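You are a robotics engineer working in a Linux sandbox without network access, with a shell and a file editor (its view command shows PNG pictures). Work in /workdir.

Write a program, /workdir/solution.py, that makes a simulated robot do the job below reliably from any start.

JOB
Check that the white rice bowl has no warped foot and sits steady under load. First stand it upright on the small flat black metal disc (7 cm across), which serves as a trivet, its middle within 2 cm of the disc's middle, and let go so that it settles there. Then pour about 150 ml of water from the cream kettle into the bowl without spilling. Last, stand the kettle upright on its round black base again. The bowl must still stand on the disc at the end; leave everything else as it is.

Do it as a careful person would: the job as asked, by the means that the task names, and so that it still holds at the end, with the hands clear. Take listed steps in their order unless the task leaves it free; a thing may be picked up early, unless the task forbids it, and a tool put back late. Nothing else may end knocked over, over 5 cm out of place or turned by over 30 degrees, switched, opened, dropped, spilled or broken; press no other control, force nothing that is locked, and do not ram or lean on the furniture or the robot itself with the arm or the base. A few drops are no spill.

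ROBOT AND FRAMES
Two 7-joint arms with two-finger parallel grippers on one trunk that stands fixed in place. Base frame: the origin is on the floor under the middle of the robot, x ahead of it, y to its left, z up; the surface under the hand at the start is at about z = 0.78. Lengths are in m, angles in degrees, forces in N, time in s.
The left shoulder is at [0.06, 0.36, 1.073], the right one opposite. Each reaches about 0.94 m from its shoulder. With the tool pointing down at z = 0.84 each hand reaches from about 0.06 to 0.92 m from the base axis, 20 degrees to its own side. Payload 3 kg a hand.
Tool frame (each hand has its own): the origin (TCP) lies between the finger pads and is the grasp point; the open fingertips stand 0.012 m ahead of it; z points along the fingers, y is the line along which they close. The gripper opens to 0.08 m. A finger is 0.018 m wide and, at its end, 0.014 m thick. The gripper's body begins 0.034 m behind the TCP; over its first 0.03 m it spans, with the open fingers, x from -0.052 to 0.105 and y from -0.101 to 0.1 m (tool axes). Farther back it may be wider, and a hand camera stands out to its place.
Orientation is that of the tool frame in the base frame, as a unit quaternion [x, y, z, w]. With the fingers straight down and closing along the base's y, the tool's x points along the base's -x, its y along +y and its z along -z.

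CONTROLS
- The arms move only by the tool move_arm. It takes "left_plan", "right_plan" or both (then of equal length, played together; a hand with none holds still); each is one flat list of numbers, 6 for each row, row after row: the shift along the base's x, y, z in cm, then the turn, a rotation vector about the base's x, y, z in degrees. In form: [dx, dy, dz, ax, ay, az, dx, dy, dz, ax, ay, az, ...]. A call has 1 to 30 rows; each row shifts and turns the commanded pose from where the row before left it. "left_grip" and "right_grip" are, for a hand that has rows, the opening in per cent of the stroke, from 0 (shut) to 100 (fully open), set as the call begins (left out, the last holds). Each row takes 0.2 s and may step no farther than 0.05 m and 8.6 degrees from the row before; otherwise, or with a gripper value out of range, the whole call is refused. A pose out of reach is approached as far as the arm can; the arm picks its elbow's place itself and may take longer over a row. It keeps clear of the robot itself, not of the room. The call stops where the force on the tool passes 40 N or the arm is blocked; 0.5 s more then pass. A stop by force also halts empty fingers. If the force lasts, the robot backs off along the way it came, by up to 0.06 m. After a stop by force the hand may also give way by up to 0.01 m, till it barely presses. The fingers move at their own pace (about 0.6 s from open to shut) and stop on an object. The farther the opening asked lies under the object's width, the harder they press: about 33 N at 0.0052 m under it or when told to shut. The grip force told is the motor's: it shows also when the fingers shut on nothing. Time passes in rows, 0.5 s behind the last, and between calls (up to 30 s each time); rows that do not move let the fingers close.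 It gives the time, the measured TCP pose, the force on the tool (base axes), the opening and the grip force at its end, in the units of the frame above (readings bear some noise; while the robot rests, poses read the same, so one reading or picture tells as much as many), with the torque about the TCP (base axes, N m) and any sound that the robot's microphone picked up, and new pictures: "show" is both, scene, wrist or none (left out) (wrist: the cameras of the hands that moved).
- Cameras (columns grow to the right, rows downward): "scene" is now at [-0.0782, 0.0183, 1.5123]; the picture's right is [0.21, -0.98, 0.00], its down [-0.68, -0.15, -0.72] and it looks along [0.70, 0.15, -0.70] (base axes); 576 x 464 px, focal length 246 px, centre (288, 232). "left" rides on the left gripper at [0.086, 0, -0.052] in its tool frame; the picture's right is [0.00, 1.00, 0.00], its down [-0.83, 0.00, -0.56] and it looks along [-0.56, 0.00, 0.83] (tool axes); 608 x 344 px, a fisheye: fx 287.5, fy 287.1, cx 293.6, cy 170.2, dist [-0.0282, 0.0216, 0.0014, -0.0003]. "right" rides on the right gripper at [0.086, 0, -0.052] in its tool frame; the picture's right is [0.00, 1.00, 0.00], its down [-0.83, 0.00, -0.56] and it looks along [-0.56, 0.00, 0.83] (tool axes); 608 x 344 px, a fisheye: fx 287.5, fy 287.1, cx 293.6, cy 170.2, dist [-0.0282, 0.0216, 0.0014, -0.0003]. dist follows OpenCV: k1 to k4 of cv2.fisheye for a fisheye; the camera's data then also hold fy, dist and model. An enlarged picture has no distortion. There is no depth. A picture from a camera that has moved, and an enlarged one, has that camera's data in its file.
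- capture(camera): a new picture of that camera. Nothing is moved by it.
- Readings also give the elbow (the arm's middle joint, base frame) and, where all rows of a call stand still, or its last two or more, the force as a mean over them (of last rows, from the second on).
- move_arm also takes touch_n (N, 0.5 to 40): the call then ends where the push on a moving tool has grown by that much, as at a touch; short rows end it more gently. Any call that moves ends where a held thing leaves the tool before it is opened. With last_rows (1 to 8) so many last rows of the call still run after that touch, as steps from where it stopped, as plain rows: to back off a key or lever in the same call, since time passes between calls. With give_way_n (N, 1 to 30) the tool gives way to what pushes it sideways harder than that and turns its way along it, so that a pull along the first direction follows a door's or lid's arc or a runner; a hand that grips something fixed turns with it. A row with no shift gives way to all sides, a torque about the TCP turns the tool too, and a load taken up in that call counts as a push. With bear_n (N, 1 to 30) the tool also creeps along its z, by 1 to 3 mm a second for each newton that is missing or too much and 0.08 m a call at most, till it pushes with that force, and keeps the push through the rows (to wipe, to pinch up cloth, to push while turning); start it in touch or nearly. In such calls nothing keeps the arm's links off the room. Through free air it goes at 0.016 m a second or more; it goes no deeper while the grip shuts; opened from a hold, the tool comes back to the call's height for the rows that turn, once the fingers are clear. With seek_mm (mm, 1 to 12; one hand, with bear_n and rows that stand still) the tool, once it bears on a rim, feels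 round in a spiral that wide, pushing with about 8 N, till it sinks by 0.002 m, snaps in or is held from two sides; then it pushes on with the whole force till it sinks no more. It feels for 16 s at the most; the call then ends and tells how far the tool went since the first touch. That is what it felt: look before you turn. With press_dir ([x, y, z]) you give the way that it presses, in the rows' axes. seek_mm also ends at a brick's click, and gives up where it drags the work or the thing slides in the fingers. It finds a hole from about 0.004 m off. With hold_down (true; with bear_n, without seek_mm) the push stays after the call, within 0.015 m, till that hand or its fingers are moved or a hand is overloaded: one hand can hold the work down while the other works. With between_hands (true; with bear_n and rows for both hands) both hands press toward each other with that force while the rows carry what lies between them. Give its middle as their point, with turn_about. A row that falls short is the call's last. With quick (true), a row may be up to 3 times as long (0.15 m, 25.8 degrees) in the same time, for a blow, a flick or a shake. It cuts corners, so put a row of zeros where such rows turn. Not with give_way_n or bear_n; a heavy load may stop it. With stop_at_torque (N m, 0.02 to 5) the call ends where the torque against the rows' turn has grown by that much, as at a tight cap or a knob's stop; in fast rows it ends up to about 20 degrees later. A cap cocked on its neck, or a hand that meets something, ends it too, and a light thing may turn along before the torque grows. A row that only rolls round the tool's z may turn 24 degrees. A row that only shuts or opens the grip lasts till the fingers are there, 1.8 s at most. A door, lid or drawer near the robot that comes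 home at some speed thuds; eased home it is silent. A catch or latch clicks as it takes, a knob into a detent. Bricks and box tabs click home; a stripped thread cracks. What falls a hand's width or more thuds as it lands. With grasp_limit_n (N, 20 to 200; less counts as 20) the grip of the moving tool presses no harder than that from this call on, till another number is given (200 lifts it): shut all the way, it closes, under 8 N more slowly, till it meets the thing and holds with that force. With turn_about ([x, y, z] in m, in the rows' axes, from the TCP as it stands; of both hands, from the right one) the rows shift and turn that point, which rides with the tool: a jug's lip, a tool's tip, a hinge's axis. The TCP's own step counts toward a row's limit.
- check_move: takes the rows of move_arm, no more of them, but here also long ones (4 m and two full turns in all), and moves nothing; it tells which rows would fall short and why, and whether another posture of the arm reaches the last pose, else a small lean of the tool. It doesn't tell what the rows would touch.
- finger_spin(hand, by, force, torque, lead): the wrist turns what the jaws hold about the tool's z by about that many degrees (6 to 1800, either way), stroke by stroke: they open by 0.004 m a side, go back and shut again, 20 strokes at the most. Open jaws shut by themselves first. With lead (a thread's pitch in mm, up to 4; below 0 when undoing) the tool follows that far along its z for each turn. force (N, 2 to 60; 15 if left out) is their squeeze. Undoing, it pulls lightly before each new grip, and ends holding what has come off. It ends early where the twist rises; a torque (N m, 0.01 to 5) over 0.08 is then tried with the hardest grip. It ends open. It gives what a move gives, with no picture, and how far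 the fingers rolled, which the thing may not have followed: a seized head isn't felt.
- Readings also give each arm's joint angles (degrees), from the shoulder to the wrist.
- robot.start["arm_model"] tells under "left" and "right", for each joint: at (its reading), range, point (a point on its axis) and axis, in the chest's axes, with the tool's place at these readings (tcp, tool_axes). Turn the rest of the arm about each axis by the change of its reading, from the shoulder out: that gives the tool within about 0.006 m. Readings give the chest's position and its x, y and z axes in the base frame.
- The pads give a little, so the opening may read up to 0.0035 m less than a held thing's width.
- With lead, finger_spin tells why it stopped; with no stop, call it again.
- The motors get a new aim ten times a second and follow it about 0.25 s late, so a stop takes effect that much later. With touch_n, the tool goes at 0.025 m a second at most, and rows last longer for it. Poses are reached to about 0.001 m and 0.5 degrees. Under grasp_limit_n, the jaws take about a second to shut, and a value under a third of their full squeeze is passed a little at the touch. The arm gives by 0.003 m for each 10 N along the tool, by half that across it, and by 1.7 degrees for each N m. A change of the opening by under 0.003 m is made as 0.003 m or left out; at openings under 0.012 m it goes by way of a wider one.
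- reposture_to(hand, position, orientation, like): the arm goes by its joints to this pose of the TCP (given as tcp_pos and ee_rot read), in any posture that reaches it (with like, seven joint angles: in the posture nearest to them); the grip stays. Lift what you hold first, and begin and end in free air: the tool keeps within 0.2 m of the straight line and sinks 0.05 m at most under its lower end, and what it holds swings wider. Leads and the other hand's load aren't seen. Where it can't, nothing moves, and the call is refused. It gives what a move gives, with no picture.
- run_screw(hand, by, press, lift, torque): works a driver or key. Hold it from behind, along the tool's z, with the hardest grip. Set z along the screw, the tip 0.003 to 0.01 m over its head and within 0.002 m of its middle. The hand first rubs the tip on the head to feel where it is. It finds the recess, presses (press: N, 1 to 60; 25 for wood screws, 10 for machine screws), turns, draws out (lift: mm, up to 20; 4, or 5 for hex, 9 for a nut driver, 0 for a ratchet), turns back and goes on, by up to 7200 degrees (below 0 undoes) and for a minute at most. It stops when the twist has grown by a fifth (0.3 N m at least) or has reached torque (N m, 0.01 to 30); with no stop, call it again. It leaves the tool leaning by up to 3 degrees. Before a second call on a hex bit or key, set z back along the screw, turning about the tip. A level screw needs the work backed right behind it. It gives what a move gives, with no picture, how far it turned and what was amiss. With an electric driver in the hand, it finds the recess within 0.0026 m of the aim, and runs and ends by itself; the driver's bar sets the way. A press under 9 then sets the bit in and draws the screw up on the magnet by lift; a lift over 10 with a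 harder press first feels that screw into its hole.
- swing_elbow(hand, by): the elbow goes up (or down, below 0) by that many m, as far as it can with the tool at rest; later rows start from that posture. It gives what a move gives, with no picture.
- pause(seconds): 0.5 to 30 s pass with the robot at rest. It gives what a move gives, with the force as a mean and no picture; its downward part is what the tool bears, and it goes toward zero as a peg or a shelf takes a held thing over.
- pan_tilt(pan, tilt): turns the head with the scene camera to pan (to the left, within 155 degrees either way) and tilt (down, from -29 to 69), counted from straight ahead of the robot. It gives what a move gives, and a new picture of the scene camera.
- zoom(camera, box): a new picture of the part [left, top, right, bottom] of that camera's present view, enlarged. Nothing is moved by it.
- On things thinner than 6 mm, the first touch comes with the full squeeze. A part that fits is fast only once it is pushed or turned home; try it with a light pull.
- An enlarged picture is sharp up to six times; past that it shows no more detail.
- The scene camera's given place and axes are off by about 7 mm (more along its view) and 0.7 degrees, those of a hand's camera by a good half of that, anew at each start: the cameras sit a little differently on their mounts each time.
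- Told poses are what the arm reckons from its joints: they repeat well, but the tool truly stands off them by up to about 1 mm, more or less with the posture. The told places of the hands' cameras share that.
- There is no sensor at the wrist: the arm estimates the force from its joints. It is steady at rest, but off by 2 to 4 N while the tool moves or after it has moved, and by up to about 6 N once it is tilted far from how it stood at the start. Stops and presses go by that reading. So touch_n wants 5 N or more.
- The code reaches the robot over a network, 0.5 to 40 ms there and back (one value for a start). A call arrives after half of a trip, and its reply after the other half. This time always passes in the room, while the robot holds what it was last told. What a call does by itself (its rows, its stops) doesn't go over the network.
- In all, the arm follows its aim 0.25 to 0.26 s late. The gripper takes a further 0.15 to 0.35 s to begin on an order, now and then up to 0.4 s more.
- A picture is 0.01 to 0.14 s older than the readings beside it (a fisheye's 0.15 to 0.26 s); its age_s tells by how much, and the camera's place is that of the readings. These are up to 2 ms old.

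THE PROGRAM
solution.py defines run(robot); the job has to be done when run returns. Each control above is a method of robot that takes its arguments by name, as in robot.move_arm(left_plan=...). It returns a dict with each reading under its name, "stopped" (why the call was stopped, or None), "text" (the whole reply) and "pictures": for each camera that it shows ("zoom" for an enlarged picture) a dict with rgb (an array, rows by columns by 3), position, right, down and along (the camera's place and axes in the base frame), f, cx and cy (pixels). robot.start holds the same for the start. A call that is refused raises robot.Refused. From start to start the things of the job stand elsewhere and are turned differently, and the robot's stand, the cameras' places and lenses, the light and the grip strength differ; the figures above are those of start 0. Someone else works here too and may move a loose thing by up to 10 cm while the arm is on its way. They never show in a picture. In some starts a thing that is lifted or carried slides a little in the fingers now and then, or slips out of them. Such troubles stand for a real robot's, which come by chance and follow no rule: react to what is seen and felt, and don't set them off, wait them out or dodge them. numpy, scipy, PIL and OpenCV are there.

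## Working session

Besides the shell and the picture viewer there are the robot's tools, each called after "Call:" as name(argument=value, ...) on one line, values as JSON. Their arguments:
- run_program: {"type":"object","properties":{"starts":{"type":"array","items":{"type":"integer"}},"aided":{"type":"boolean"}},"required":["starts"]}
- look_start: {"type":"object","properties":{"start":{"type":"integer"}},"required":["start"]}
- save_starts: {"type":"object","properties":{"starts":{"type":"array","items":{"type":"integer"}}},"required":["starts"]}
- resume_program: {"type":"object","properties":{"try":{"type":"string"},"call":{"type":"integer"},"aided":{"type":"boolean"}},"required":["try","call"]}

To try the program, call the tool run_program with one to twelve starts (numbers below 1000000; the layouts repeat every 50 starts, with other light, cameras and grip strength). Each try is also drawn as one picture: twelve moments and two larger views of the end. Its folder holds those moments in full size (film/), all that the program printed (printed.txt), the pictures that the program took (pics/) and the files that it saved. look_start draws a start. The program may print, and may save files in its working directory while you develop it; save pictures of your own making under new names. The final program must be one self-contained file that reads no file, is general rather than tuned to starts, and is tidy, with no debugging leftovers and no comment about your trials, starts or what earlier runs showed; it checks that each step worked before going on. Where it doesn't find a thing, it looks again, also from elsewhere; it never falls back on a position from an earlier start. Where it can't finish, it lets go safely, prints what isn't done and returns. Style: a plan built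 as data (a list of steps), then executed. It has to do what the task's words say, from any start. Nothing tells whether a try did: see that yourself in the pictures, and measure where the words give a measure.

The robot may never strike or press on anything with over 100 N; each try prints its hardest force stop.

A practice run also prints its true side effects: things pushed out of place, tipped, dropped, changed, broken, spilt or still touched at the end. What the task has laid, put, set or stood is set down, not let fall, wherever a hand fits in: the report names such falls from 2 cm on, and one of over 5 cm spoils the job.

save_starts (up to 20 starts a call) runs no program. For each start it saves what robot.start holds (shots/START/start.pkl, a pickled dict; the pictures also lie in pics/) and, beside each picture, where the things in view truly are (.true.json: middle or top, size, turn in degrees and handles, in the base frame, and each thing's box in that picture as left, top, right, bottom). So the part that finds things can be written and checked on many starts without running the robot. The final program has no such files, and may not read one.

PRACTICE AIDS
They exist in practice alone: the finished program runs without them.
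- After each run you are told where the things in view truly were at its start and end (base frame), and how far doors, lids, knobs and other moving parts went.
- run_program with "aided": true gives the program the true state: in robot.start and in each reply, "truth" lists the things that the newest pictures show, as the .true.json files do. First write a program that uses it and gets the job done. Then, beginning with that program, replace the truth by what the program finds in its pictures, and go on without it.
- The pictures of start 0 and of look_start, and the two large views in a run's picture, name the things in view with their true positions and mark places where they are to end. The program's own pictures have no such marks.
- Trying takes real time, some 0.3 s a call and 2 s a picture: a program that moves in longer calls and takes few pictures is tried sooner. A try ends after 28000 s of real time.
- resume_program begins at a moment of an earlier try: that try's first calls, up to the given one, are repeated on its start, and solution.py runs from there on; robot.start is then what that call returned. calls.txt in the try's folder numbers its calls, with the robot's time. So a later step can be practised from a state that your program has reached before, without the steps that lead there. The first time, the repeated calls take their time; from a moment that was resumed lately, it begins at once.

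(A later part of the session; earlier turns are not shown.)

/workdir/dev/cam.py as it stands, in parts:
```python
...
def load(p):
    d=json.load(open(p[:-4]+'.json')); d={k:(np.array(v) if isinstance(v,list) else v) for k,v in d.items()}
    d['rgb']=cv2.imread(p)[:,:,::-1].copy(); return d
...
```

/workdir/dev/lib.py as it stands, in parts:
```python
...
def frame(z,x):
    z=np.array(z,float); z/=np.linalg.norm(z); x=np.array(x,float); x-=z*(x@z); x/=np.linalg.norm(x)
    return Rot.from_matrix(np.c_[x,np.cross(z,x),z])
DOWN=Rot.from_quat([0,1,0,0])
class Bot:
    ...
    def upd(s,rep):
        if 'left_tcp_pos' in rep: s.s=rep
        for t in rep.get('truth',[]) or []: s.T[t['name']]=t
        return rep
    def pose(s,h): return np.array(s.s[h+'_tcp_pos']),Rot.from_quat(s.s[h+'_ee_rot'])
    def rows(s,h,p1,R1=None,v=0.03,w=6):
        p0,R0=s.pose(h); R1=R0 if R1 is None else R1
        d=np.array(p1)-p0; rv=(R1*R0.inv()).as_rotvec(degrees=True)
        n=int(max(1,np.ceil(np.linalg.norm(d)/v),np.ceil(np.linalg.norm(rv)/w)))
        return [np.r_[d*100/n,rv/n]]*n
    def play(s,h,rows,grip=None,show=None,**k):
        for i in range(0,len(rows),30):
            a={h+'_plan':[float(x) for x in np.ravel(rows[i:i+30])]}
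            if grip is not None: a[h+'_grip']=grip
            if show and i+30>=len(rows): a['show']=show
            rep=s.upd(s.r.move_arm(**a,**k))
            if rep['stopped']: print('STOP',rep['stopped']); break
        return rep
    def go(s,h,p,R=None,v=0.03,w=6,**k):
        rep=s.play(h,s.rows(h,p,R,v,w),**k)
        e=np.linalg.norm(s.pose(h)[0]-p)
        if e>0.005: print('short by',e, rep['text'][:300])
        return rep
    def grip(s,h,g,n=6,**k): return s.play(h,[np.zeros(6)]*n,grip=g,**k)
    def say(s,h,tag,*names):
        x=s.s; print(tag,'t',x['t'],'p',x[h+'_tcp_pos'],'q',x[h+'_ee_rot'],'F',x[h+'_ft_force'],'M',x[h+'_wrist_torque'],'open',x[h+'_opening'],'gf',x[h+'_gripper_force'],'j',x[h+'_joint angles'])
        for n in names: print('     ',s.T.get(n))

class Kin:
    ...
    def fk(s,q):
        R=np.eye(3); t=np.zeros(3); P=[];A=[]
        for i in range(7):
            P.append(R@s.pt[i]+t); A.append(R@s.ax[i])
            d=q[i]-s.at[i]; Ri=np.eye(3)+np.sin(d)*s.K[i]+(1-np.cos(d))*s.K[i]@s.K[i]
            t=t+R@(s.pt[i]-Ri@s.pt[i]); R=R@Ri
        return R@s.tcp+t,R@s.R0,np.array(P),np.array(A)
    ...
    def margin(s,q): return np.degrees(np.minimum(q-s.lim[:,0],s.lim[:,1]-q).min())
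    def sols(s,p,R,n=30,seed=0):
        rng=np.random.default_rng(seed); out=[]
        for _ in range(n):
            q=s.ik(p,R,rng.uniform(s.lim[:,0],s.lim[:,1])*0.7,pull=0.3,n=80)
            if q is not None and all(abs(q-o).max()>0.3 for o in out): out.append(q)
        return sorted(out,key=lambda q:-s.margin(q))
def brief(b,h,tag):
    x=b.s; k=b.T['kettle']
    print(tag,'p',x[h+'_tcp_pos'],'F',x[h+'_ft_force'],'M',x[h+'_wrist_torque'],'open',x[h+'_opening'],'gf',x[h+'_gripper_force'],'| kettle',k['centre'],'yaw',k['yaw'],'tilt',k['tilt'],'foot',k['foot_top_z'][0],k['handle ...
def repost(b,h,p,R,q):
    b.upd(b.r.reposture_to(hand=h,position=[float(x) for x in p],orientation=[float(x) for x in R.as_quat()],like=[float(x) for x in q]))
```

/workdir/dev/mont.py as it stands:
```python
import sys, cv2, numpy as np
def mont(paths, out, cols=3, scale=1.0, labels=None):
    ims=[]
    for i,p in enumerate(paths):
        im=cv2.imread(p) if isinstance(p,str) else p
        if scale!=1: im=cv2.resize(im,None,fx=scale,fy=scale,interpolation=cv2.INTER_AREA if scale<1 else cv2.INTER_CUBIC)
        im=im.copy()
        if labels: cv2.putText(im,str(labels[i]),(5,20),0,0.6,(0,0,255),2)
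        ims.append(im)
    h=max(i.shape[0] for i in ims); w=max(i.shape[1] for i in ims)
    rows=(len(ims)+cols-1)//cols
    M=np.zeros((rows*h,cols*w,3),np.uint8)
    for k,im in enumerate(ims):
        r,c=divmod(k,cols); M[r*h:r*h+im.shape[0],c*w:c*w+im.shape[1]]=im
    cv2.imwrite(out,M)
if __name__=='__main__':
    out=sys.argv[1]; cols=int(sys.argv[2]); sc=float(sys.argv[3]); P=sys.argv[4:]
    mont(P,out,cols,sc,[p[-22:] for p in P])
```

Call:
run_program(starts=[0,3], aided=true)

```text
start 0: the program ran to its end; ended at 21 s after 13 calls; force stops 1, the hardest at 40 N; side effects: none; picture: runs/006_start0/film.png
truly, at the start (base frame, m): rice bowl middle [0.587, 0.112, 0.812], turned 122.0 degrees; burner cap middle [0.376, 0.333, 0.788], turned -163.0 degrees; kettle middle [0.79, -0.129, 0.894], turned -90.0 degrees; kettle lid middle [0.791, -0.101, 0.995], turned to -0.0 degrees (shut 0.0, open 82.0); urn lid middle [0.691, -0.56, 1.187], turned -90.0 degrees; microwave power dial middle [0.59, 0.547, 0.974], turned to 180.0 degrees (shut 0.0, open 180.0); kettle switch middle [0.693, -0.153, 0.818], turned to -0.0 degrees (shut 0.0, open 14.0); sponge middle [0.53, -0.3, 0.795]; urn tap lever middle [0.535, -0.56, 0.953], turned to 0.0 degrees (shut 0.0, open 60.0); microwave timer dial middle [0.59, 0.547, 0.877], turned to -0.0 degrees (shut 0.0, open 300.0); mug middle [0.713, 0.386, 0.828], turned -80.0 degrees; urn heat dial middle [0.582, -0.5, 0.831], turned to 180.0 degrees (shut 180.0, open 0.0); kettle base middle [0.79, -0.098, 0.791], turned -90.0 degrees
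truly, at the end (base frame, m): rice bowl middle [0.587, 0.112, 0.812], turned 122.0 degrees; burner cap middle [0.376, 0.333, 0.788], turned -163.0 degrees; kettle middle [0.79, -0.129, 0.894], turned -90.0 degrees; kettle lid middle [0.791, -0.101, 0.995], turned to -0.0 degrees (shut 0.0, open 82.0); urn lid middle [0.692, -0.562, 1.187], turned -91.0 degrees; kettle switch middle [0.693, -0.153, 0.818], turned to -0.0 degrees (shut 0.0, open 14.0); microwave power dial middle [0.59, 0.547, 0.974], turned to 180.0 degrees (shut 0.0, open 180.0); kettle base middle [0.79, -0.098, 0.791], turned -90.0 degrees; microwave timer dial middle [0.59, 0.547, 0.877], turned to -0.0 degrees (shut 0.0, open 300.0); mug middle [0.713, 0.386, 0.828], turned -80.0 degrees; sponge middle [0.53, -0.3, 0.795]; urn tap lever middle [0.535, -0.557, 0.953], turned to 0.0 degrees (shut 0.0, open 60.0)
truly, parts that move: kettle lid turns from 0 (shut) to 82 (open) degrees: -0 at the start, -0 to -0 on the way, -0 at the end; microwave power dial turns from 0 (shut) to 180 (open) degrees: 180 at the start, 180 to 180 on the way, 180 at the end; kettle switch turns from 0 (shut) to 14 (open) degrees: -0 at the start, -0 to -0 on the way, -0 at the end; urn tap lever turns from 0 (shut) to 60 (open) degrees: 0 at the start, 0 to 0 on the way, 0 at the end; microwave timer dial turns from 0 (shut) to 300 (open) degrees: -0 at the start, -0 to -0 on the way, -0 at the end; urn heat dial turns from 180 (shut) to 0 (open) degrees: 180 at the start, 180 to 180 on the way, 180 at the end
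8, -0.2182, 1.1489] q [0.613, -0.353, 0.356, -0.61] F [-1.0, -2.4, 3.5] M [-0.03, 0.4, 0.11] open 0.0801 gf 0.0 j [-64.7, 45.2, 85.5, 110.2, 155.7, 18.4, 67.3]
STOP stopped in row 3 (right hand): the force on the tool passed its limit at 40 N (the readings are from after the stop); the commanded pose is now the measured one
short by 0.13311027806704318 t: 6.7
left_tcp_pos: [0.5142, 0.2628, 1.1783]
left_ee_rot: [0.0, 1.0, 0.0, 0.0]
left_ft_force: [-0.8, 0.3, 0.3]
left_wrist_torque: [-0.08, -0.18, -0.09]
left_opening: 0.0801
left_gripper_force: 0.0
left_joint angles: [7.1, -17.3, 4.3, 121.5, 1.4, 75.8, 10.9]
left_elbow: [0.044, 0.3559, 1.3991]
right
pre t 6.7 p [0.7369, -0.2168, 1.1021] q [-0.611, 0.351, -0.356, 0.613] F [-0.9, -3.9, 6.4] M [-0.15, 0.61, 0.39] open 0.048 gf 0.2 j [-62.9, 48.7, 81.6, 113.0, 152.5, 23.3, 66.4]
STOP stopped in row 2 (right hand): the arm was blocked (forearm on something outside); the commanded pose is now the measured one
short by 0.1537536991424921 t: 8.5
left_tcp_pos: [0.5151, 0.2627, 1.1783]
left_ee_rot: [0.0, 1.0, 0.0, 0.0]
left_ft_force: [-0.8, 0.0, 0.1]
left_wrist_torque: [-0.02, -0.16, -0.08]
left_opening: 0.0801
left_gripper_force: 0.1
left_joint angles: [7.1, -17.4, 4.3, 121.5, 1.4, 75.8, 10.9]
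left_elbow: [0.044, 0.3559, 1.3991]
right
at p [0.728, -0.2144, 1.1072] F [0.7, -3.4, 5.5] M [-0.09, 0.53, 0.22] open 0.0591 gf 0.0 | kettle [0.79, -0.129, 0.894] yaw -90.0 tilt 0 foot 0.796 [0.79, -0.223, 0.909]
shut p [0.728, -0.2142, 1.1071] F [0.6, -3.2, 5.4] M [-0.08, 0.55, 0.21] open 0.0 gf 24.8 | kettle [0.79, -0.129, 0.894] yaw -90.0 tilt 0 foot 0.796 [0.79, -0.223, 0.909]
lift p [0.7277, -0.2142, 1.1223] F [-0.4, -3.2, 3.6] M [-0.02, 0.45, 0.16] open 0.0 gf 24.5 | kettle [0.79, -0.129, 0.894] yaw -90.0 tilt 0 foot 0.796 [0.79, -0.223, 0.909]
lift p [0.7275, -0.2141, 1.1374] F [-0.9, -3.3, 3.8] M [-0.04, 0.39, 0.1] open 0.0 gf 24.4 | kettle [0.79, -0.129, 0.894] yaw -90.0 tilt 0 foot 0.796 [0.79, -0.223, 0.909]
lift p [0.7273, -0.2143, 1.1525] F [-1.3, -3.5, 4.0] M [-0.09, 0.58, 0.25] open 0.0 gf 24.7 | kettle [0.79, -0.129, 0.894] yaw -90.0 tilt 0 foot 0.796 [0.79, -0.223, 0.909]
lift p [0.7276, -0.2141, 1.1669] F [-2.1, -3.2, 4.5] M [-0.16, 0.4, 0.15] open 0.0 gf 24.7 | kettle [0.79, -0.129, 0.894] yaw -90.0 tilt 0 foot 0.796 [0.79, -0.223, 0.909]
pause p [0.7277, -0.214, 1.1668] F [-2.1, -3.2, 4.5] M [-0.15, 0.39, 0.13] open 0.0 gf 24.8 | kettle [0.79, -0.129, 0.894] yaw -90.0 tilt 0 foot 0.796 [0.79, -0.223, 0.909]

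start 3: the program ran to its end; ended at 18 s after 13 calls; force stops 0; side effects: none; picture: runs/006_start3/film.png
truly, at the start (base frame, m): rice bowl middle [0.621, 0.127, 0.812], turned 157.0 degrees; burner cap middle [0.481, 0.113, 0.788], turned -179.0 degrees; kettle middle [0.79, -0.097, 0.894], turned -90.0 degrees; kettle lid middle [0.791, -0.069, 0.995], turned to -0.0 degrees (shut 0.0, open 82.0); microwave power dial middle [0.59, 0.547, 0.974], turned to 180.0 degrees (shut 0.0, open 180.0); kettle switch middle [0.693, -0.121, 0.818], turned to -0.0 degrees (shut 0.0, open 14.0); sponge middle [0.53, -0.3, 0.795]; microwave timer dial middle [0.59, 0.547, 0.877], turned to -0.0 degrees (shut 0.0, open 300.0); mug middle [0.713, 0.418, 0.828], turned -80.0 degrees; urn lid middle [0.691, -0.56, 1.187], turned -90.0 degrees; urn tap lever middle [0.535, -0.56, 0.953], turned to 0.0 degrees (shut 0.0, open 60.0); kettle base middle [0.79, -0.066, 0.791], turned -90.0 degrees; urn heat dial middle [0.582, -0.5, 0.831], turned to 180.0 degrees (shut 180.0, open 0.0); mug middle [0.846, 0.293, 0.828], turned -103.0 degrees
truly, at the end (base frame, m): rice bowl middle [0.621, 0.127, 0.812], turned 157.0 degrees; burner cap middle [0.481, 0.113, 0.788], turned -179.0 degrees; kettle middle [0.79, -0.097, 0.894], turned -90.0 degrees; kettle lid middle [0.791, -0.069, 0.995], turned to -0.0 degrees (shut 0.0, open 82.0); microwave power dial middle [0.59, 0.547, 0.974], turned to 180.0 degrees (shut 0.0, open 180.0); microwave timer dial middle [0.59, 0.547, 0.877], turned to -0.0 degrees (shut 0.0, open 300.0); kettle switch middle [0.693, -0.121, 0.818], turned to -0.0 degrees (shut 0.0, open 14.0); mug middle [0.713, 0.418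, 0.828], turned -80.0 degrees; urn lid middle [0.691, -0.564, 1.187], turned -91.0 degrees; kettle base middle [0.79, -0.066, 0.791], turned -90.0 degrees; sponge middle [0.53, -0.3, 0.795]; mug middle [0.846, 0.293, 0.828], turned -103.0 degrees
truly, parts that move: kettle lid turns from 0 (shut) to 82 (open) degrees: -0 at the start, -0 to -0 on the way, -0 at the end; microwave power dial turns from 0 (shut) to 180 (open) degrees: 180 at the start, 180 to 180 on the way, 180 at the end; kettle switch turns from 0 (shut) to 14 (open) degrees: -0 at the start, -0 to -0 on the way, -0 at the end; microwave timer dial turns from 0 (shut) to 300 (open) degrees: -0 at the start, -0 to -0 on the way, -0 at the end; urn tap lever turns from 0 (shut) to 60 (open) degrees: 0 at the start, 0 to 0 on the way, 0 at the end; urn heat dial turns from 180 (shut) to 0 (open) degrees: 180 at the start, 180 to 180 on the way, 180 at the end
rep t 3.8 p [0.7034, -0.1935, 1.0997] q [0.473, 0.688, 0.423, -0.353] F [-0.6, -0.4, -2.8] M [-0.03, -0.24, -0.32] open 0.08 gf 0.0 j [14.6, 25.6, -19.8, 93.2, 73.0, 90.5, 44.4]
STOP stopped in row 2 (right hand): the arm was blocked (hand on something outside); the commanded pose is now the measured one
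short by 0.20403185081117392 t: 4.7
left_tcp_pos: [0.5084, 0.2932, 1.0929]
left_ee_rot: [0.0, 1.0, 0.0, 0.0]
left_ft_force: [0.7, 0.3, 0.8]
left_wrist_torque: [0.06, 0.04, -0.15]
left_opening: 0.08
left_gripper_force: 0.1
left_joint angles: [3.0, -17.2, 5.2, 133.9, 1.7, 63.3, 7.1]
left_elbow: [0.0439, 0.353, 1.399]
right_tcp_po
pre t 4.7 p [0.7082, -0.1926, 1.1027] q [0.472, 0.685, 0.431, -0.35] F [-0.5, 0.5, -2.1] M [-0.03, -0.2, -0.15] open 0.048 gf 0.0 j [14.3, 25.8, -19.5, 92.8, 73.9, 90.0, 44.2]
STOP stopped in row 2 (right hand): the arm was blocked (hand on something outside); the commanded pose is now the measured one
short by 0.2072490179387216 t: 5.9
left_tcp_pos: [0.5086, 0.293, 1.0928]
left_ee_rot: [0.0, 1.0, 0.0, 0.0]
left_ft_force: [2.2, -0.5, 0.3]
left_wrist_torque: [0.18, 0.27, -0.14]
left_opening: 0.08
left_gripper_force: 0.0
left_joint angles: [3.0, -17.2, 5.2, 133.9, 1.7, 63.3, 7.1]
left_elbow: [0.0449, 0.3531, 1.3988]
right_tcp_
at p [0.7149, -0.1913, 1.1062] F [0.0, 0.7, -1.7] M [-0.21, -0.09, -0.04] open 0.048 gf 0.2 | kettle [0.79, -0.097, 0.894] yaw -90.0 tilt 0 foot 0.796 [0.79, -0.191, 0.909]
shut p [0.7147, -0.1919, 1.1071] F [-0.7, 0.7, -1.4] M [-0.1, -0.23, -0.07] open 0.0 gf 33.9 | kettle [0.79, -0.097, 0.894] yaw -90.0 tilt 0 foot 0.796 [0.79, -0.191, 0.909]
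lift p [0.7147, -0.1927, 1.1198] F [0.3, 0.5, -1.9] M [0.11, -0.04, -0.2] open 0.0 gf 33.5 | kettle [0.79, -0.097, 0.894] yaw -90.0 tilt 0 foot 0.796 [0.79, -0.191, 0.909]
lift p [0.7146, -0.1925, 1.135] F [-0.2, 1.3, -2.6] M [-0.04, -0.05, -0.29] open 0.0 gf 32.7 | kettle [0.79, -0.097, 0.894] yaw -90.0 tilt 0 foot 0.796 [0.79, -0.191, 0.909]
lift p [0.7145, -0.1924, 1.1497] F [0.1, 0.8, -2.4] M [0.04, -0.11, -0.23] open 0.0 gf 33.3 | kettle [0.79, -0.097, 0.894] yaw -90.0 tilt 0 foot 0.796 [0.79, -0.191, 0.909]
lift p [0.7145, -0.1919, 1.1647] F [-0.3, 0.2, -0.9] M [-0.08, -0.1, -0.19] open 0.0 gf 34.1 | kettle [0.79, -0.097, 0.894] yaw -90.0 tilt 0 foot 0.796 [0.79, -0.191, 0.909]
pause p [0.7145, -0.1919, 1.1645] F [-0.3, 0.3, -0.9] M [-0.09, -0.1, -0.19] open 0.0 gf 33.3 | kettle [0.79, -0.097, 0.894] yaw -90.0 tilt 0 foot 0.796 [0.79, -0.191, 0.909]
```

```bash
cd /workdir; P=""; for D in $(ls -d runs/* | tail -2); do cat $D/printed.txt; P="$P $(ls $D/pics/*_right.png | tail -1) $(ls $D/pics/*zoom.png)"; done; python3 dev/mont.py pics/a.png 3 0.8 $P
```

```text
rep t 5.6 p [0.738, -0.2182, 1.1489] q [0.613, -0.353, 0.356, -0.61] F [-1.0, -2.4, 3.5] M [-0.03, 0.4, 0.11] open 0.0801 gf 0.0 j [-64.7, 45.2, 85.5, 110.2, 155.7, 18.4, 67.3]
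STOP stopped in row 3 (right hand): the force on the tool passed its limit at 40 N (the readings are from after the stop); the commanded pose is now the measured one
short by 0.13311027806704318 t: 6.7
left_tcp_pos: [0.5142, 0.2628, 1.1783]
left_ee_rot: [0.0, 1.0, 0.0, 0.0]
left_ft_force: [-0.8, 0.3, 0.3]
left_wrist_torque: [-0.08, -0.18, -0.09]
left_opening: 0.0801
left_gripper_force: 0.0
left_joint angles: [7.1, -17.3, 4.3, 121.5, 1.4, 75.8, 10.9]
left_elbow: [0.044, 0.3559, 1.3991]
right
pre t 6.7 p [0.7369, -0.2168, 1.1021] q [-0.611, 0.351, -0.356, 0.613] F [-0.9, -3.9, 6.4] M [-0.15, 0.61, 0.39] open 0.048 gf 0.2 j [-62.9, 48.7, 81.6, 113.0, 152.5, 23.3, 66.4]
STOP stopped in row 2 (right hand): the arm was blocked (forearm on something outside); the commanded pose is now the measured one
short by 0.1537536991424921 t: 8.5
left_tcp_pos: [0.5151, 0.2627, 1.1783]
left_ee_rot: [0.0, 1.0, 0.0, 0.0]
left_ft_force: [-0.8, 0.0, 0.1]
left_wrist_torque: [-0.02, -0.16, -0.08]
left_opening: 0.0801
left_gripper_force: 0.1
left_joint angles: [7.1, -17.4, 4.3, 121.5, 1.4, 75.8, 10.9]
left_elbow: [0.044, 0.3559, 1.3991]
right
at p [0.728, -0.2144, 1.1072] F [0.7, -3.4, 5.5] M [-0.09, 0.53, 0.22] open 0.0591 gf 0.0 | kettle [0.79, -0.129, 0.894] yaw -90.0 tilt 0 foot 0.796 [0.79, -0.223, 0.909]
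shut p [0.728, -0.2142, 1.1071] F [0.6, -3.2, 5.4] M [-0.08, 0.55, 0.21] open 0.0 gf 24.8 | kettle [0.79, -0.129, 0.894] yaw -90.0 tilt 0 foot 0.796 [0.79, -0.223, 0.909]
lift p [0.7277, -0.2142, 1.1223] F [-0.4, -3.2, 3.6] M [-0.02, 0.45, 0.16] open 0.0 gf 24.5 | kettle [0.79, -0.129, 0.894] yaw -90.0 tilt 0 foot 0.796 [0.79, -0.223, 0.909]
lift p [0.7275, -0.2141, 1.1374] F [-0.9, -3.3, 3.8] M [-0.04, 0.39, 0.1] open 0.0 gf 24.4 | kettle [0.79, -0.129, 0.894] yaw -90.0 tilt 0 foot 0.796 [0.79, -0.223, 0.909]
lift p [0.7273, -0.2143, 1.1525] F [-1.3, -3.5, 4.0] M [-0.09, 0.58, 0.25] open 0.0 gf 24.7 | kettle [0.79, -0.129, 0.894] yaw -90.0 tilt 0 foot 0.796 [0.79, -0.223, 0.909]
lift p [0.7276, -0.2141, 1.1669] F [-2.1, -3.2, 4.5] M [-0.16, 0.4, 0.15] open 0.0 gf 24.7 | kettle [0.79, -0.129, 0.894] yaw -90.0 tilt 0 foot 0.796 [0.79, -0.223, 0.909]
pause p [0.7277, -0.214, 1.1668] F [-2.1, -3.2, 4.5] M [-0.15, 0.39, 0.13] open 0.0 gf 24.8 | kettle [0.79, -0.129, 0.894] yaw -90.0 tilt 0 foot 0.796 [0.79, -0.223, 0.909]
rep t 3.8 p [0.7034, -0.1935, 1.0997] q [0.473, 0.688, 0.423, -0.353] F [-0.6, -0.4, -2.8] M [-0.03, -0.24, -0.32] open 0.08 gf 0.0 j [14.6, 25.6, -19.8, 93.2, 73.0, 90.5, 44.4]
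STOP stopped in row 2 (right hand): the arm was blocked (hand on something outside); the commanded pose is now the measured one
short by 0.20403185081117392 t: 4.7
left_tcp_pos: [0.5084, 0.2932, 1.0929]
left_ee_rot: [0.0, 1.0, 0.0, 0.0]
left_ft_force: [0.7, 0.3, 0.8]
left_wrist_torque: [0.06, 0.04, -0.15]
left_opening: 0.08
left_gripper_force: 0.1
left_joint angles: [3.0, -17.2, 5.2, 133.9, 1.7, 63.3, 7.1]
left_elbow: [0.0439, 0.353, 1.399]
right_tcp_po
pre t 4.7 p [0.7082, -0.1926, 1.1027] q [0.472, 0.685, 0.431, -0.35] F [-0.5, 0.5, -2.1] M [-0.03, -0.2, -0.15] open 0.048 gf 0.0 j [14.3, 25.8, -19.5, 92.8, 73.9, 90.0, 44.2]
STOP stopped in row 2 (right hand): the arm was blocked (hand on something outside); the commanded pose is now the measured one
short by 0.2072490179387216 t: 5.9
left_tcp_pos: [0.5086, 0.293, 1.0928]
left_ee_rot: [0.0, 1.0, 0.0, 0.0]
left_ft_force: [2.2, -0.5, 0.3]
left_wrist_torque: [0.18, 0.27, -0.14]
left_opening: 0.08
left_gripper_force: 0.0
left_joint angles: [3.0, -17.2, 5.2, 133.9, 1.7, 63.3, 7.1]
left_elbow: [0.0449, 0.3531, 1.3988]
right_tcp_
at p [0.7149, -0.1913, 1.1062] F [0.0, 0.7, -1.7] M [-0.21, -0.09, -0.04] open 0.048 gf 0.2 | kettle [0.79, -0.097, 0.894] yaw -90.0 tilt 0 foot 0.796 [0.79, -0.191, 0.909]
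shut p [0.7147, -0.1919, 1.1071] F [-0.7, 0.7, -1.4] M [-0.1, -0.23, -0.07] open 0.0 gf 33.9 | kettle [0.79, -0.097, 0.894] yaw -90.0 tilt 0 foot 0.796 [0.79, -0.191, 0.909]
lift p [0.7147, -0.1927, 1.1198] F [0.3, 0.5, -1.9] M [0.11, -0.04, -0.2] open 0.0 gf 33.5 | kettle [0.79, -0.097, 0.894] yaw -90.0 tilt 0 foot 0.796 [0.79, -0.191, 0.909]
lift p [0.7146, -0.1925, 1.135] F [-0.2, 1.3, -2.6] M [-0.04, -0.05, -0.29] open 0.0 gf 32.7 | kettle [0.79, -0.097, 0.894] yaw -90.0 tilt 0 foot 0.796 [0.79, -0.191, 0.909]
lift p [0.7145, -0.1924, 1.1497] F [0.1, 0.8, -2.4] M [0.04, -0.11, -0.23] open 0.0 gf 33.3 | kettle [0.79, -0.097, 0.894] yaw -90.0 tilt 0 foot 0.796 [0.79, -0.191, 0.909]
lift p [0.7145, -0.1919, 1.1647] F [-0.3, 0.2, -0.9] M [-0.08, -0.1, -0.19] open 0.0 gf 34.1 | kettle [0.79, -0.097, 0.894] yaw -90.0 tilt 0 foot 0.796 [0.79, -0.191, 0.909]
pause p [0.7145, -0.1919, 1.1645] F [-0.3, 0.3, -0.9] M [-0.09, -0.1, -0.19] open 0.0 gf 33.3 | kettle [0.79, -0.097, 0.894] yaw -90.0 tilt 0 foot 0.796 [0.79, -0.191, 0.909]
```

View /workdir/pics/a.png

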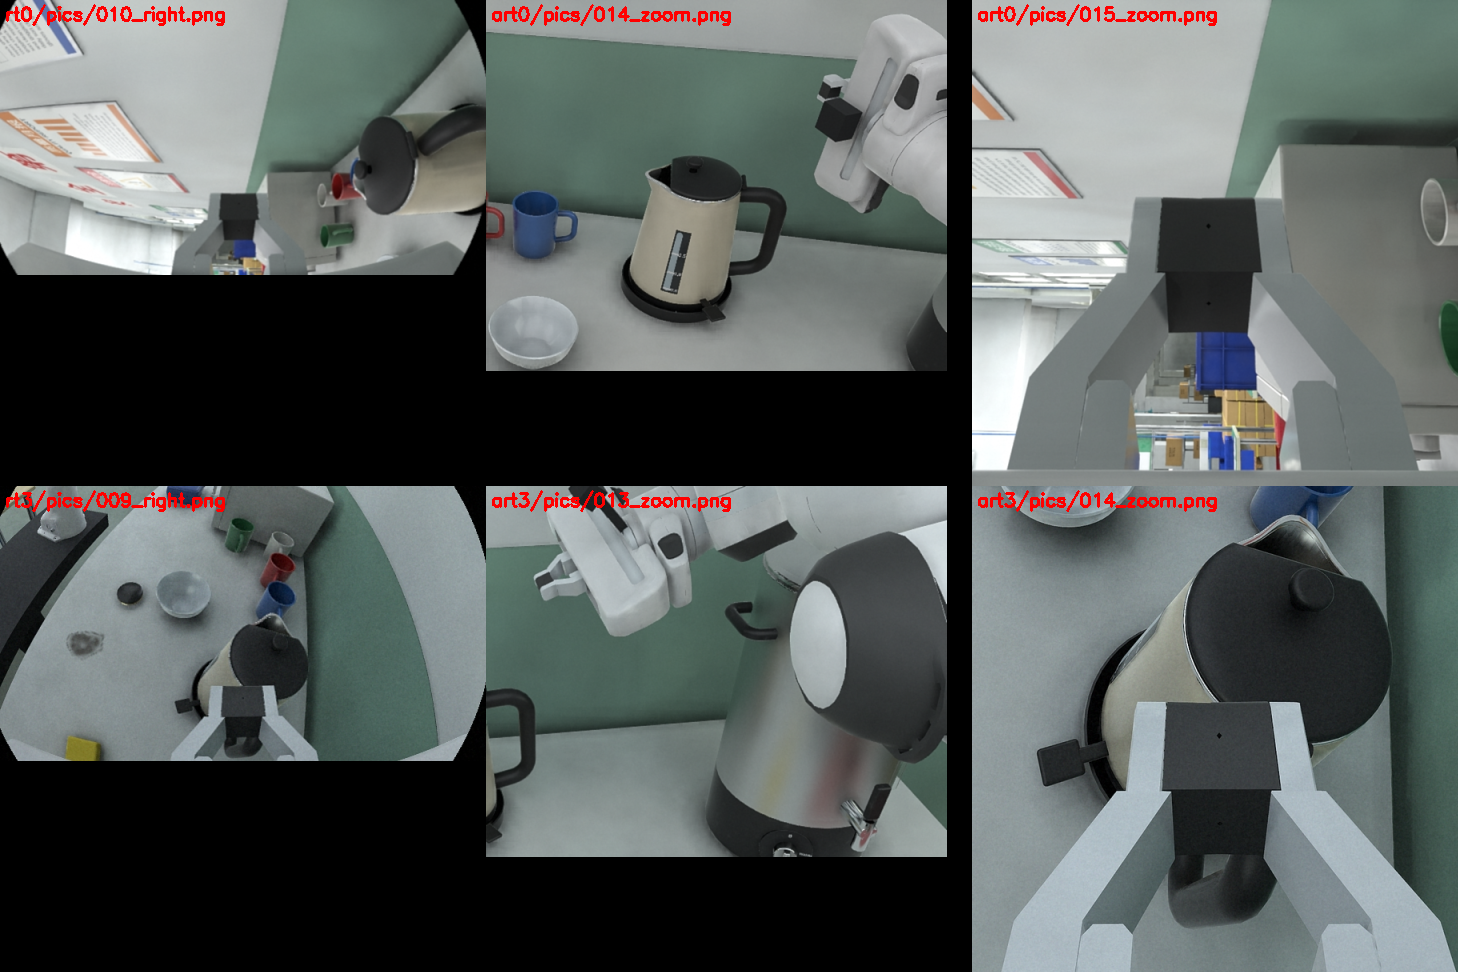

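```bash
cd /workdir; cat >> dev/lib.py <<'E'
def spheres(k,q):
    x,R,P,A=k.fk(q); side=1 if k.h=='right' else -1
    S=[]
    def seg(a,b,r,n):
        for t in np.linspace(0,1,n): S.append(np.r_[a+(b-a)*t,r])
    seg(P[1],P[2],0.07,5); seg(P[3]-A[3]*0.05,P[3]+A[3]*0.05,0.075,3)
    u=A[4]*np.sign(A[4]@(P[5]-P[3]))
    seg(P[5]-u*0.36,P[5]-u*0.18,0.065,4)
    seg(P[5]-u*0.18+side*A[5]*0.05,P[5]+side*A[5]*0.075,0.055,5)
    S.append(np.r_[P[5],0.06])
    z=R[:,2]
    seg(x-z*0.215,x-z*0.10,0.05,4)
    S.append(np.r_[x-z*0.125+R[:,0]*-0.05,0.04])
    for zz in (0.064,0.08): seg(x-z*zz-R[:,1]*0.075,x-z*zz+R[:,1]*0.075,0.03,6)
    S.append(np.r_[x-z*0.06+R[:,0]*0.085,0.03])
    return np.array(S)
def cyl(S,c,r,z0,z1):
    dr=np.hypot(S[:,0]-c[0],S[:,1]-c[1])-r; dz=np.maximum(z0-S[:,2],S[:,2]-z1)
    return (np.where((dr>0)&(dz>0),np.hypot(dr,dz),np.maximum(dr,dz))-S[:,3]).min()
def box(S,lo,hi):
    d=np.maximum(np.array(lo)-S[:,:3],S[:,:3]-np.array(hi))
    return (np.linalg.norm(np.maximum(d,0),axis=1)+np.minimum(d.max(1),0)-S[:,3]).min()
def urnclear(S,U):
    return min(cyl(S,U,0.118,0.78,1.19),cyl(S,U,0.03,0.78,1.215),box(S,[U[0]-.05,U[1],1.07],[U[0]+.05,U[1]+.155,1.12]),box(S,[U[0]-.175,U[1]-.02,.87],[U[0],U[1]+.02,.98]))
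E
cat > dev/layouts.py <<'E'
import json,numpy as np
def layout(s):
    T={}
    for c in ['scene','left','right']:
        for t in json.load(open(f'/workdir/shots/{s}/pics/000_{c}.true.json'))['things']: T[t['name']]=t
    sp=np.array(T['sponge']['centre'])
    K=np.array(T['kettle']['handles'][0])+[0,0.125,0]; K[2]=0.796
    return dict(K=K,U=sp[:2]+[0.161,-0.26],off=sp[:2]-[0.53,-0.3],B=np.array(T['rice bowl']['centre']),D=np.array(T['burner cap']['centre']),T=T)
E
cat > /tmp/a.py <<'E'
exec(open('/workdir/dev/lib.py').read()); exec(open('/workdir/dev/layouts.py').read())
print(layout(5)['T']['urn']); 
seen={}
for s in range(40):
    for n,t in layout(s)['T'].items():
        if n not in seen and 'size' in t: seen[n]=1; print(s,n,t['centre'],t['size'],layout(s)['off'])
st=pickle.load(open('/workdir/shots/0/start.pkl','rb'))
k=Kin(st,'right'); np.set_printoptions(precision=2)
print('known bumps',urnclear(spheres(k,np.radians([-62.9, 48.7, 81.6, 113.0, 152.5, 23.3, 66.4])),[.691,-.56]),urnclear(spheres(k,np.radians([14.3, 25.8, -19.5, 92.8, 73.9, 90.0, 44.2])),[.691,-.56]))
for s in [3,25,9,32]:
    L=layout(s); K=L['K']; print('start',s,K,L['U'])
    for turn in [0,30,60,90,120]:
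        Rz=Rot.from_euler('z',-turn,degrees=True)
        for name,g,R in [('D0',[0,-0.09,0.173],frame([1,0,0],[0,-1,0])),('D30',[0,-0.09,0.173],frame([np.cos(.52),np.sin(.52),0],[0,-1,0])),
          ('Bup',[0,-0.10,0.12],frame([0,1,0],[0,0,1])),('Bdn',[0,-0.10,0.14],frame([0,1,0],[0,0,-1]))]:
            c=[(min(k.margin(q)/200,urnclear(spheres(k,q),L['U'])),q) for q in k.sols(K+Rz.apply(g),Rz*R,n=14)]
            if c:
                q=max(c,key=lambda t:t[0])[1]
                if max(t[0] for t in c)>0.02: print('  ',turn,name,np.degrees(q).round(),k.margin(q).round(),'urn',urnclear(spheres(k,q),L['U']).round(3))
E
python3 /tmp/a.py
```

```text
{'name': 'urn', 'centre': [0.715, -0.56, 0.975], 'size': [0.311, 0.279, 0.391], 'yaw': -90.0, 'tilt': 0, 'foot_top_z': [0.78, 1.171], 'handles': [[0.741, -0.704, 1.116], [0.741, -0.416, 1.116]], 'box': [-27, 41, 207, 411]}
0 rice bowl [0.587, 0.112, 0.812] [0.132, 0.129, 0.063] [0. 0.]
0 burner cap [0.376, 0.333, 0.788] [0.07, 0.07, 0.017] [0. 0.]
0 kettle [0.79, -0.129, 0.894] [0.219, 0.156, 0.196] [0. 0.]
0 urn lid [0.691, -0.56, 1.187] [0.236, 0.236, 0.057] [0. 0.]
0 mug [0.713, 0.386, 0.828] [0.117, 0.078, 0.095] [0. 0.]
0 kettle base [0.79, -0.098, 0.791] [0.179, 0.179, 0.023] [0. 0.]
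4 urn [0.665, -0.61, 0.975] [0.311, 0.279, 0.391] [ 0.   -0.05]
8 lunch box [0.43, 0.67, 0.801] [0.21, 0.138, 0.043] [ 0.   -0.05]
known bumps -0.011053987258249964 0.004783515796795104
start 3 [ 0.79 -0.07  0.8 ] [ 0.69 -0.56]
   0 D0 [  27.   33.   -9.  106. -154.   51.   78.] 10.0 urn 0.116
   30 D0 [ 65.  43. -42. 105. -98.  52.  60.] 56.0 urn 0.21
   30 D30 [  32.   28.  -11.  115. -152.   55.   78.] 12.0 urn 0.147
   60 D0 [ 41.  48.  -4.  84. -82.  95.  42.] 51.0 urn 0.291
   60 D30 [ 71.  42. -43. 108. -93.  55.  58.] 57.0 urn 0.241
   60 Bdn [ 144.  -47. -125.  120.  157.   50. -204.] 5.0 urn 0.065
   90 D30 [ 44.  52.  -2.  77. -80.  99.  40.] 47.0 urn 0.327
   90 Bup [  85.   55.  -57.  113. -129.   40.    9.] 35.0 urn 0.271
   90 Bdn [  93.   66.  -69.  111. -128.   29. -161.] 33.0 urn 0.266
   120 Bup [  33.   47.   12.   95. -110.   85.  -39.] 52.0 urn 0.303
start 25 [ 0.79 -0.3   0.8 ] [ 0.69 -0.56]
   60 D0 [ 59.  43. -47. 112. -80.  61.  54.] 56.0 urn 0.09
   60 D30 [  47.   28.  -37.  125. -128.   56.   76.] 36.0 urn 0.041
   90 D0 [ 30.  49.  -7.  82. -69. 106.  43.] 50.0 urn 0.143
   90 D30 [ 63.  43. -46. 111. -75.  64.  51.] 56.0 urn 0.131
   90 Bup [  77.   59.  -64.  130. -157.   54.   40.] 7.0 urn 0.05
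   90 Bdn [  82.   65.  -70.  130. -158.   50. -133.] 6.0 urn 0.05
   120 D30 [ 23.  55.   8.  71. -78. 116.  41.] 44.0 urn 0.188
   120 Bup [-97. -68. 111. 117. -95.  28.  -6.] 31.0 urn 0.142
   120 Bdn [  78.   52.  -61.  119. -104.   40. -190.] 19.0 urn 0.142
start 9 [ 0.88 -0.09  0.8 ] [ 0.69 -0.51]
   0 D0 [  16.   46.   -2.   84. -158.   41.   75.] 6.0 urn 0.021
   30 D0 [ 62.  62. -56.  87. -83.  35.  55.] 37.0 urn 0.144
   30 D30 [  28.   40.  -14.   96. -155.   45.   81.] 9.0 urn 0.047
   60 D0 [ 38.  60. -10.  63. -81.  88.  33.] 39.0 urn 0.219
   60 D30 [ 61.  53. -45.  92. -90.  45.  55.] 46.0 urn 0.172
   90 D30 [ 41.  65.  -9.  55. -80.  92.  30.] 34.0 urn 0.261
   90 Bup [  64.   55.  -46.   98. -136.   40.    5.] 28.0 urn 0.161
   90 Bdn [  74.   64.  -61.   96. -133.   30. -165.] 31.0 urn 0.171
   120 Bup [  35.   55.    1.   79. -108.   73.  -43.] 44.0 urn 0.259
start 32 [ 0.69 -0.19  0.8 ] [ 0.69 -0.61]
   30 D0 [ -90.  -48.  109.  131. -108.   38.   83.] 36.0 urn 0.164
   30 Bdn [ -80.   77.   77.  130.   58.   21. -148.] 22.0 urn 0.024
   60 D0 [ 76.  36. -46. 121. -71.  72.  53.] 53.0 urn 0.25
   60 D30 [-81. -50. 105. 135. -99.  37.  79.] 39.0 urn 0.204
   60 Bup [-69.  51.  66. 141. 140.  50. -26.] 24.0 urn 0.084
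   60 Bdn [ 119.  -33. -119.  143.  144.   58. -193.] 16.0 urn 0.111
   90 D0 [ 27.  45.  13.  88. -68. 122.  52.] 54.0 urn 0.3
   90 D30 [ 16.  32.  25. 116. -90. 105.  56.] 58.0 urn 0.293
   90 Bup [  93.   42.  -62.  142. -142.   56.   20.] 22.0 urn 0.23
   90 Bdn [ 104.   57.  -72.  141. -142.   44. -148.] 22.0 urn 0.226
   120 D30 [ 34.  52.  10.  77. -68. 125.  48.] 47.0 urn 0.32
   120 Bup [ 83.  40. -46. 126. -94.  59. -19.] 48.0 urn 0.313
   120 Bdn [  90.   41.  -54.  127.  -92.   55. -201.] 8.0 urn 0.305
```

```bash
cd /workdir; sed -i "s/print('short by',e, rep\['text'\]\[:300\])/print('short by',round(e,3))/; s/print('STOP',rep\['stopped'\])/print('STOP',rep['stopped'][:110])/" dev/lib.py; cat >> dev/lib.py <<'E'
def turn_rows(b,h,c,rv,n):
    p,R=b.pose(h); rows=[]; rv=np.array(rv,float)
    for i in range(n):
        p1=c+Rot.from_rotvec(rv/n,degrees=True).apply(p-c); rows.append(np.r_[(p1-p)*100,rv/n]); p=p1
    return rows
def turn_kettle(b,h,K,deg):
    a=np.radians(20); z=np.array([np.sin(a),0,-np.cos(a)]); R=frame(z,[0,-1,0]); g=K+[0,-0.090,0.173]
    b.go(h,g-z*0.10,R); b.go(h,g,R,v=0.015,grip=60); b.grip(h,0)
    b.play(h,turn_rows(b,h,K,[0,0,-deg],int(deg/4)),show='scene'); brief(b,h,'turned'); print(b.T['kettle base'],b.s[h+'_joint angles'])
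    b.grip(h,60); p,R=b.pose(h); b.go(h,p-R.apply([0,0,0.1]))
E
cat > dev/e4.py <<'E'
def run(robot):
    b=Bot(robot); h='right'
    K=np.array(b.T['kettle']['handles'][0])+[0,0.125,0]; K[2]=0.796
    if K[1]<-0.09:
        turn=60; R=frame([np.cos(.52),np.sin(.52),0],[0,-1,0]); g=[0,-0.090,0.173]; q=[71,42,-43,108,-93,55,58]
    else:
        turn=110; R=frame([0,1,0],[0,0,1]); g=[0,-0.122+0.021,0.12]; q=[50,47,-10,100,-115,70,-25]
    turn_kettle(b,h,K,turn)
    Rz=Rot.from_euler('z',-turn,degrees=True); R=Rz*R; g=K+Rz.apply(g); z=R.apply([0,0,1])
    b.go(h,g-z*0.1+[0,0,0.18],DOWN)
    repost(b,h,g-z*0.1+[0,0,0.15],R,q); b.say(h,'rep')
    b.go(h,g-z*0.07,R,grip=60,show='both'); b.say(h,'pre')
    b.go(h,g,R,v=0.01,show='both',touch_n=6); brief(b,h,'at')
    b.grip(h,0,show='both'); brief(b,h,'shut')
    for i in range(4):
        b.go(h,b.pose(h)[0]+[0,0,0.015],v=0.005,show='both'); brief(b,h,'lift')
    b.upd(robot.pause(seconds=5))
    b.upd(robot.capture(camera='scene')); brief(b,h,'pause')
    robot.zoom(camera='scene',box=[220,130,400,280])
E
cat dev/lib.py dev/e4.py > solution.py
```

```text
(no output)
```

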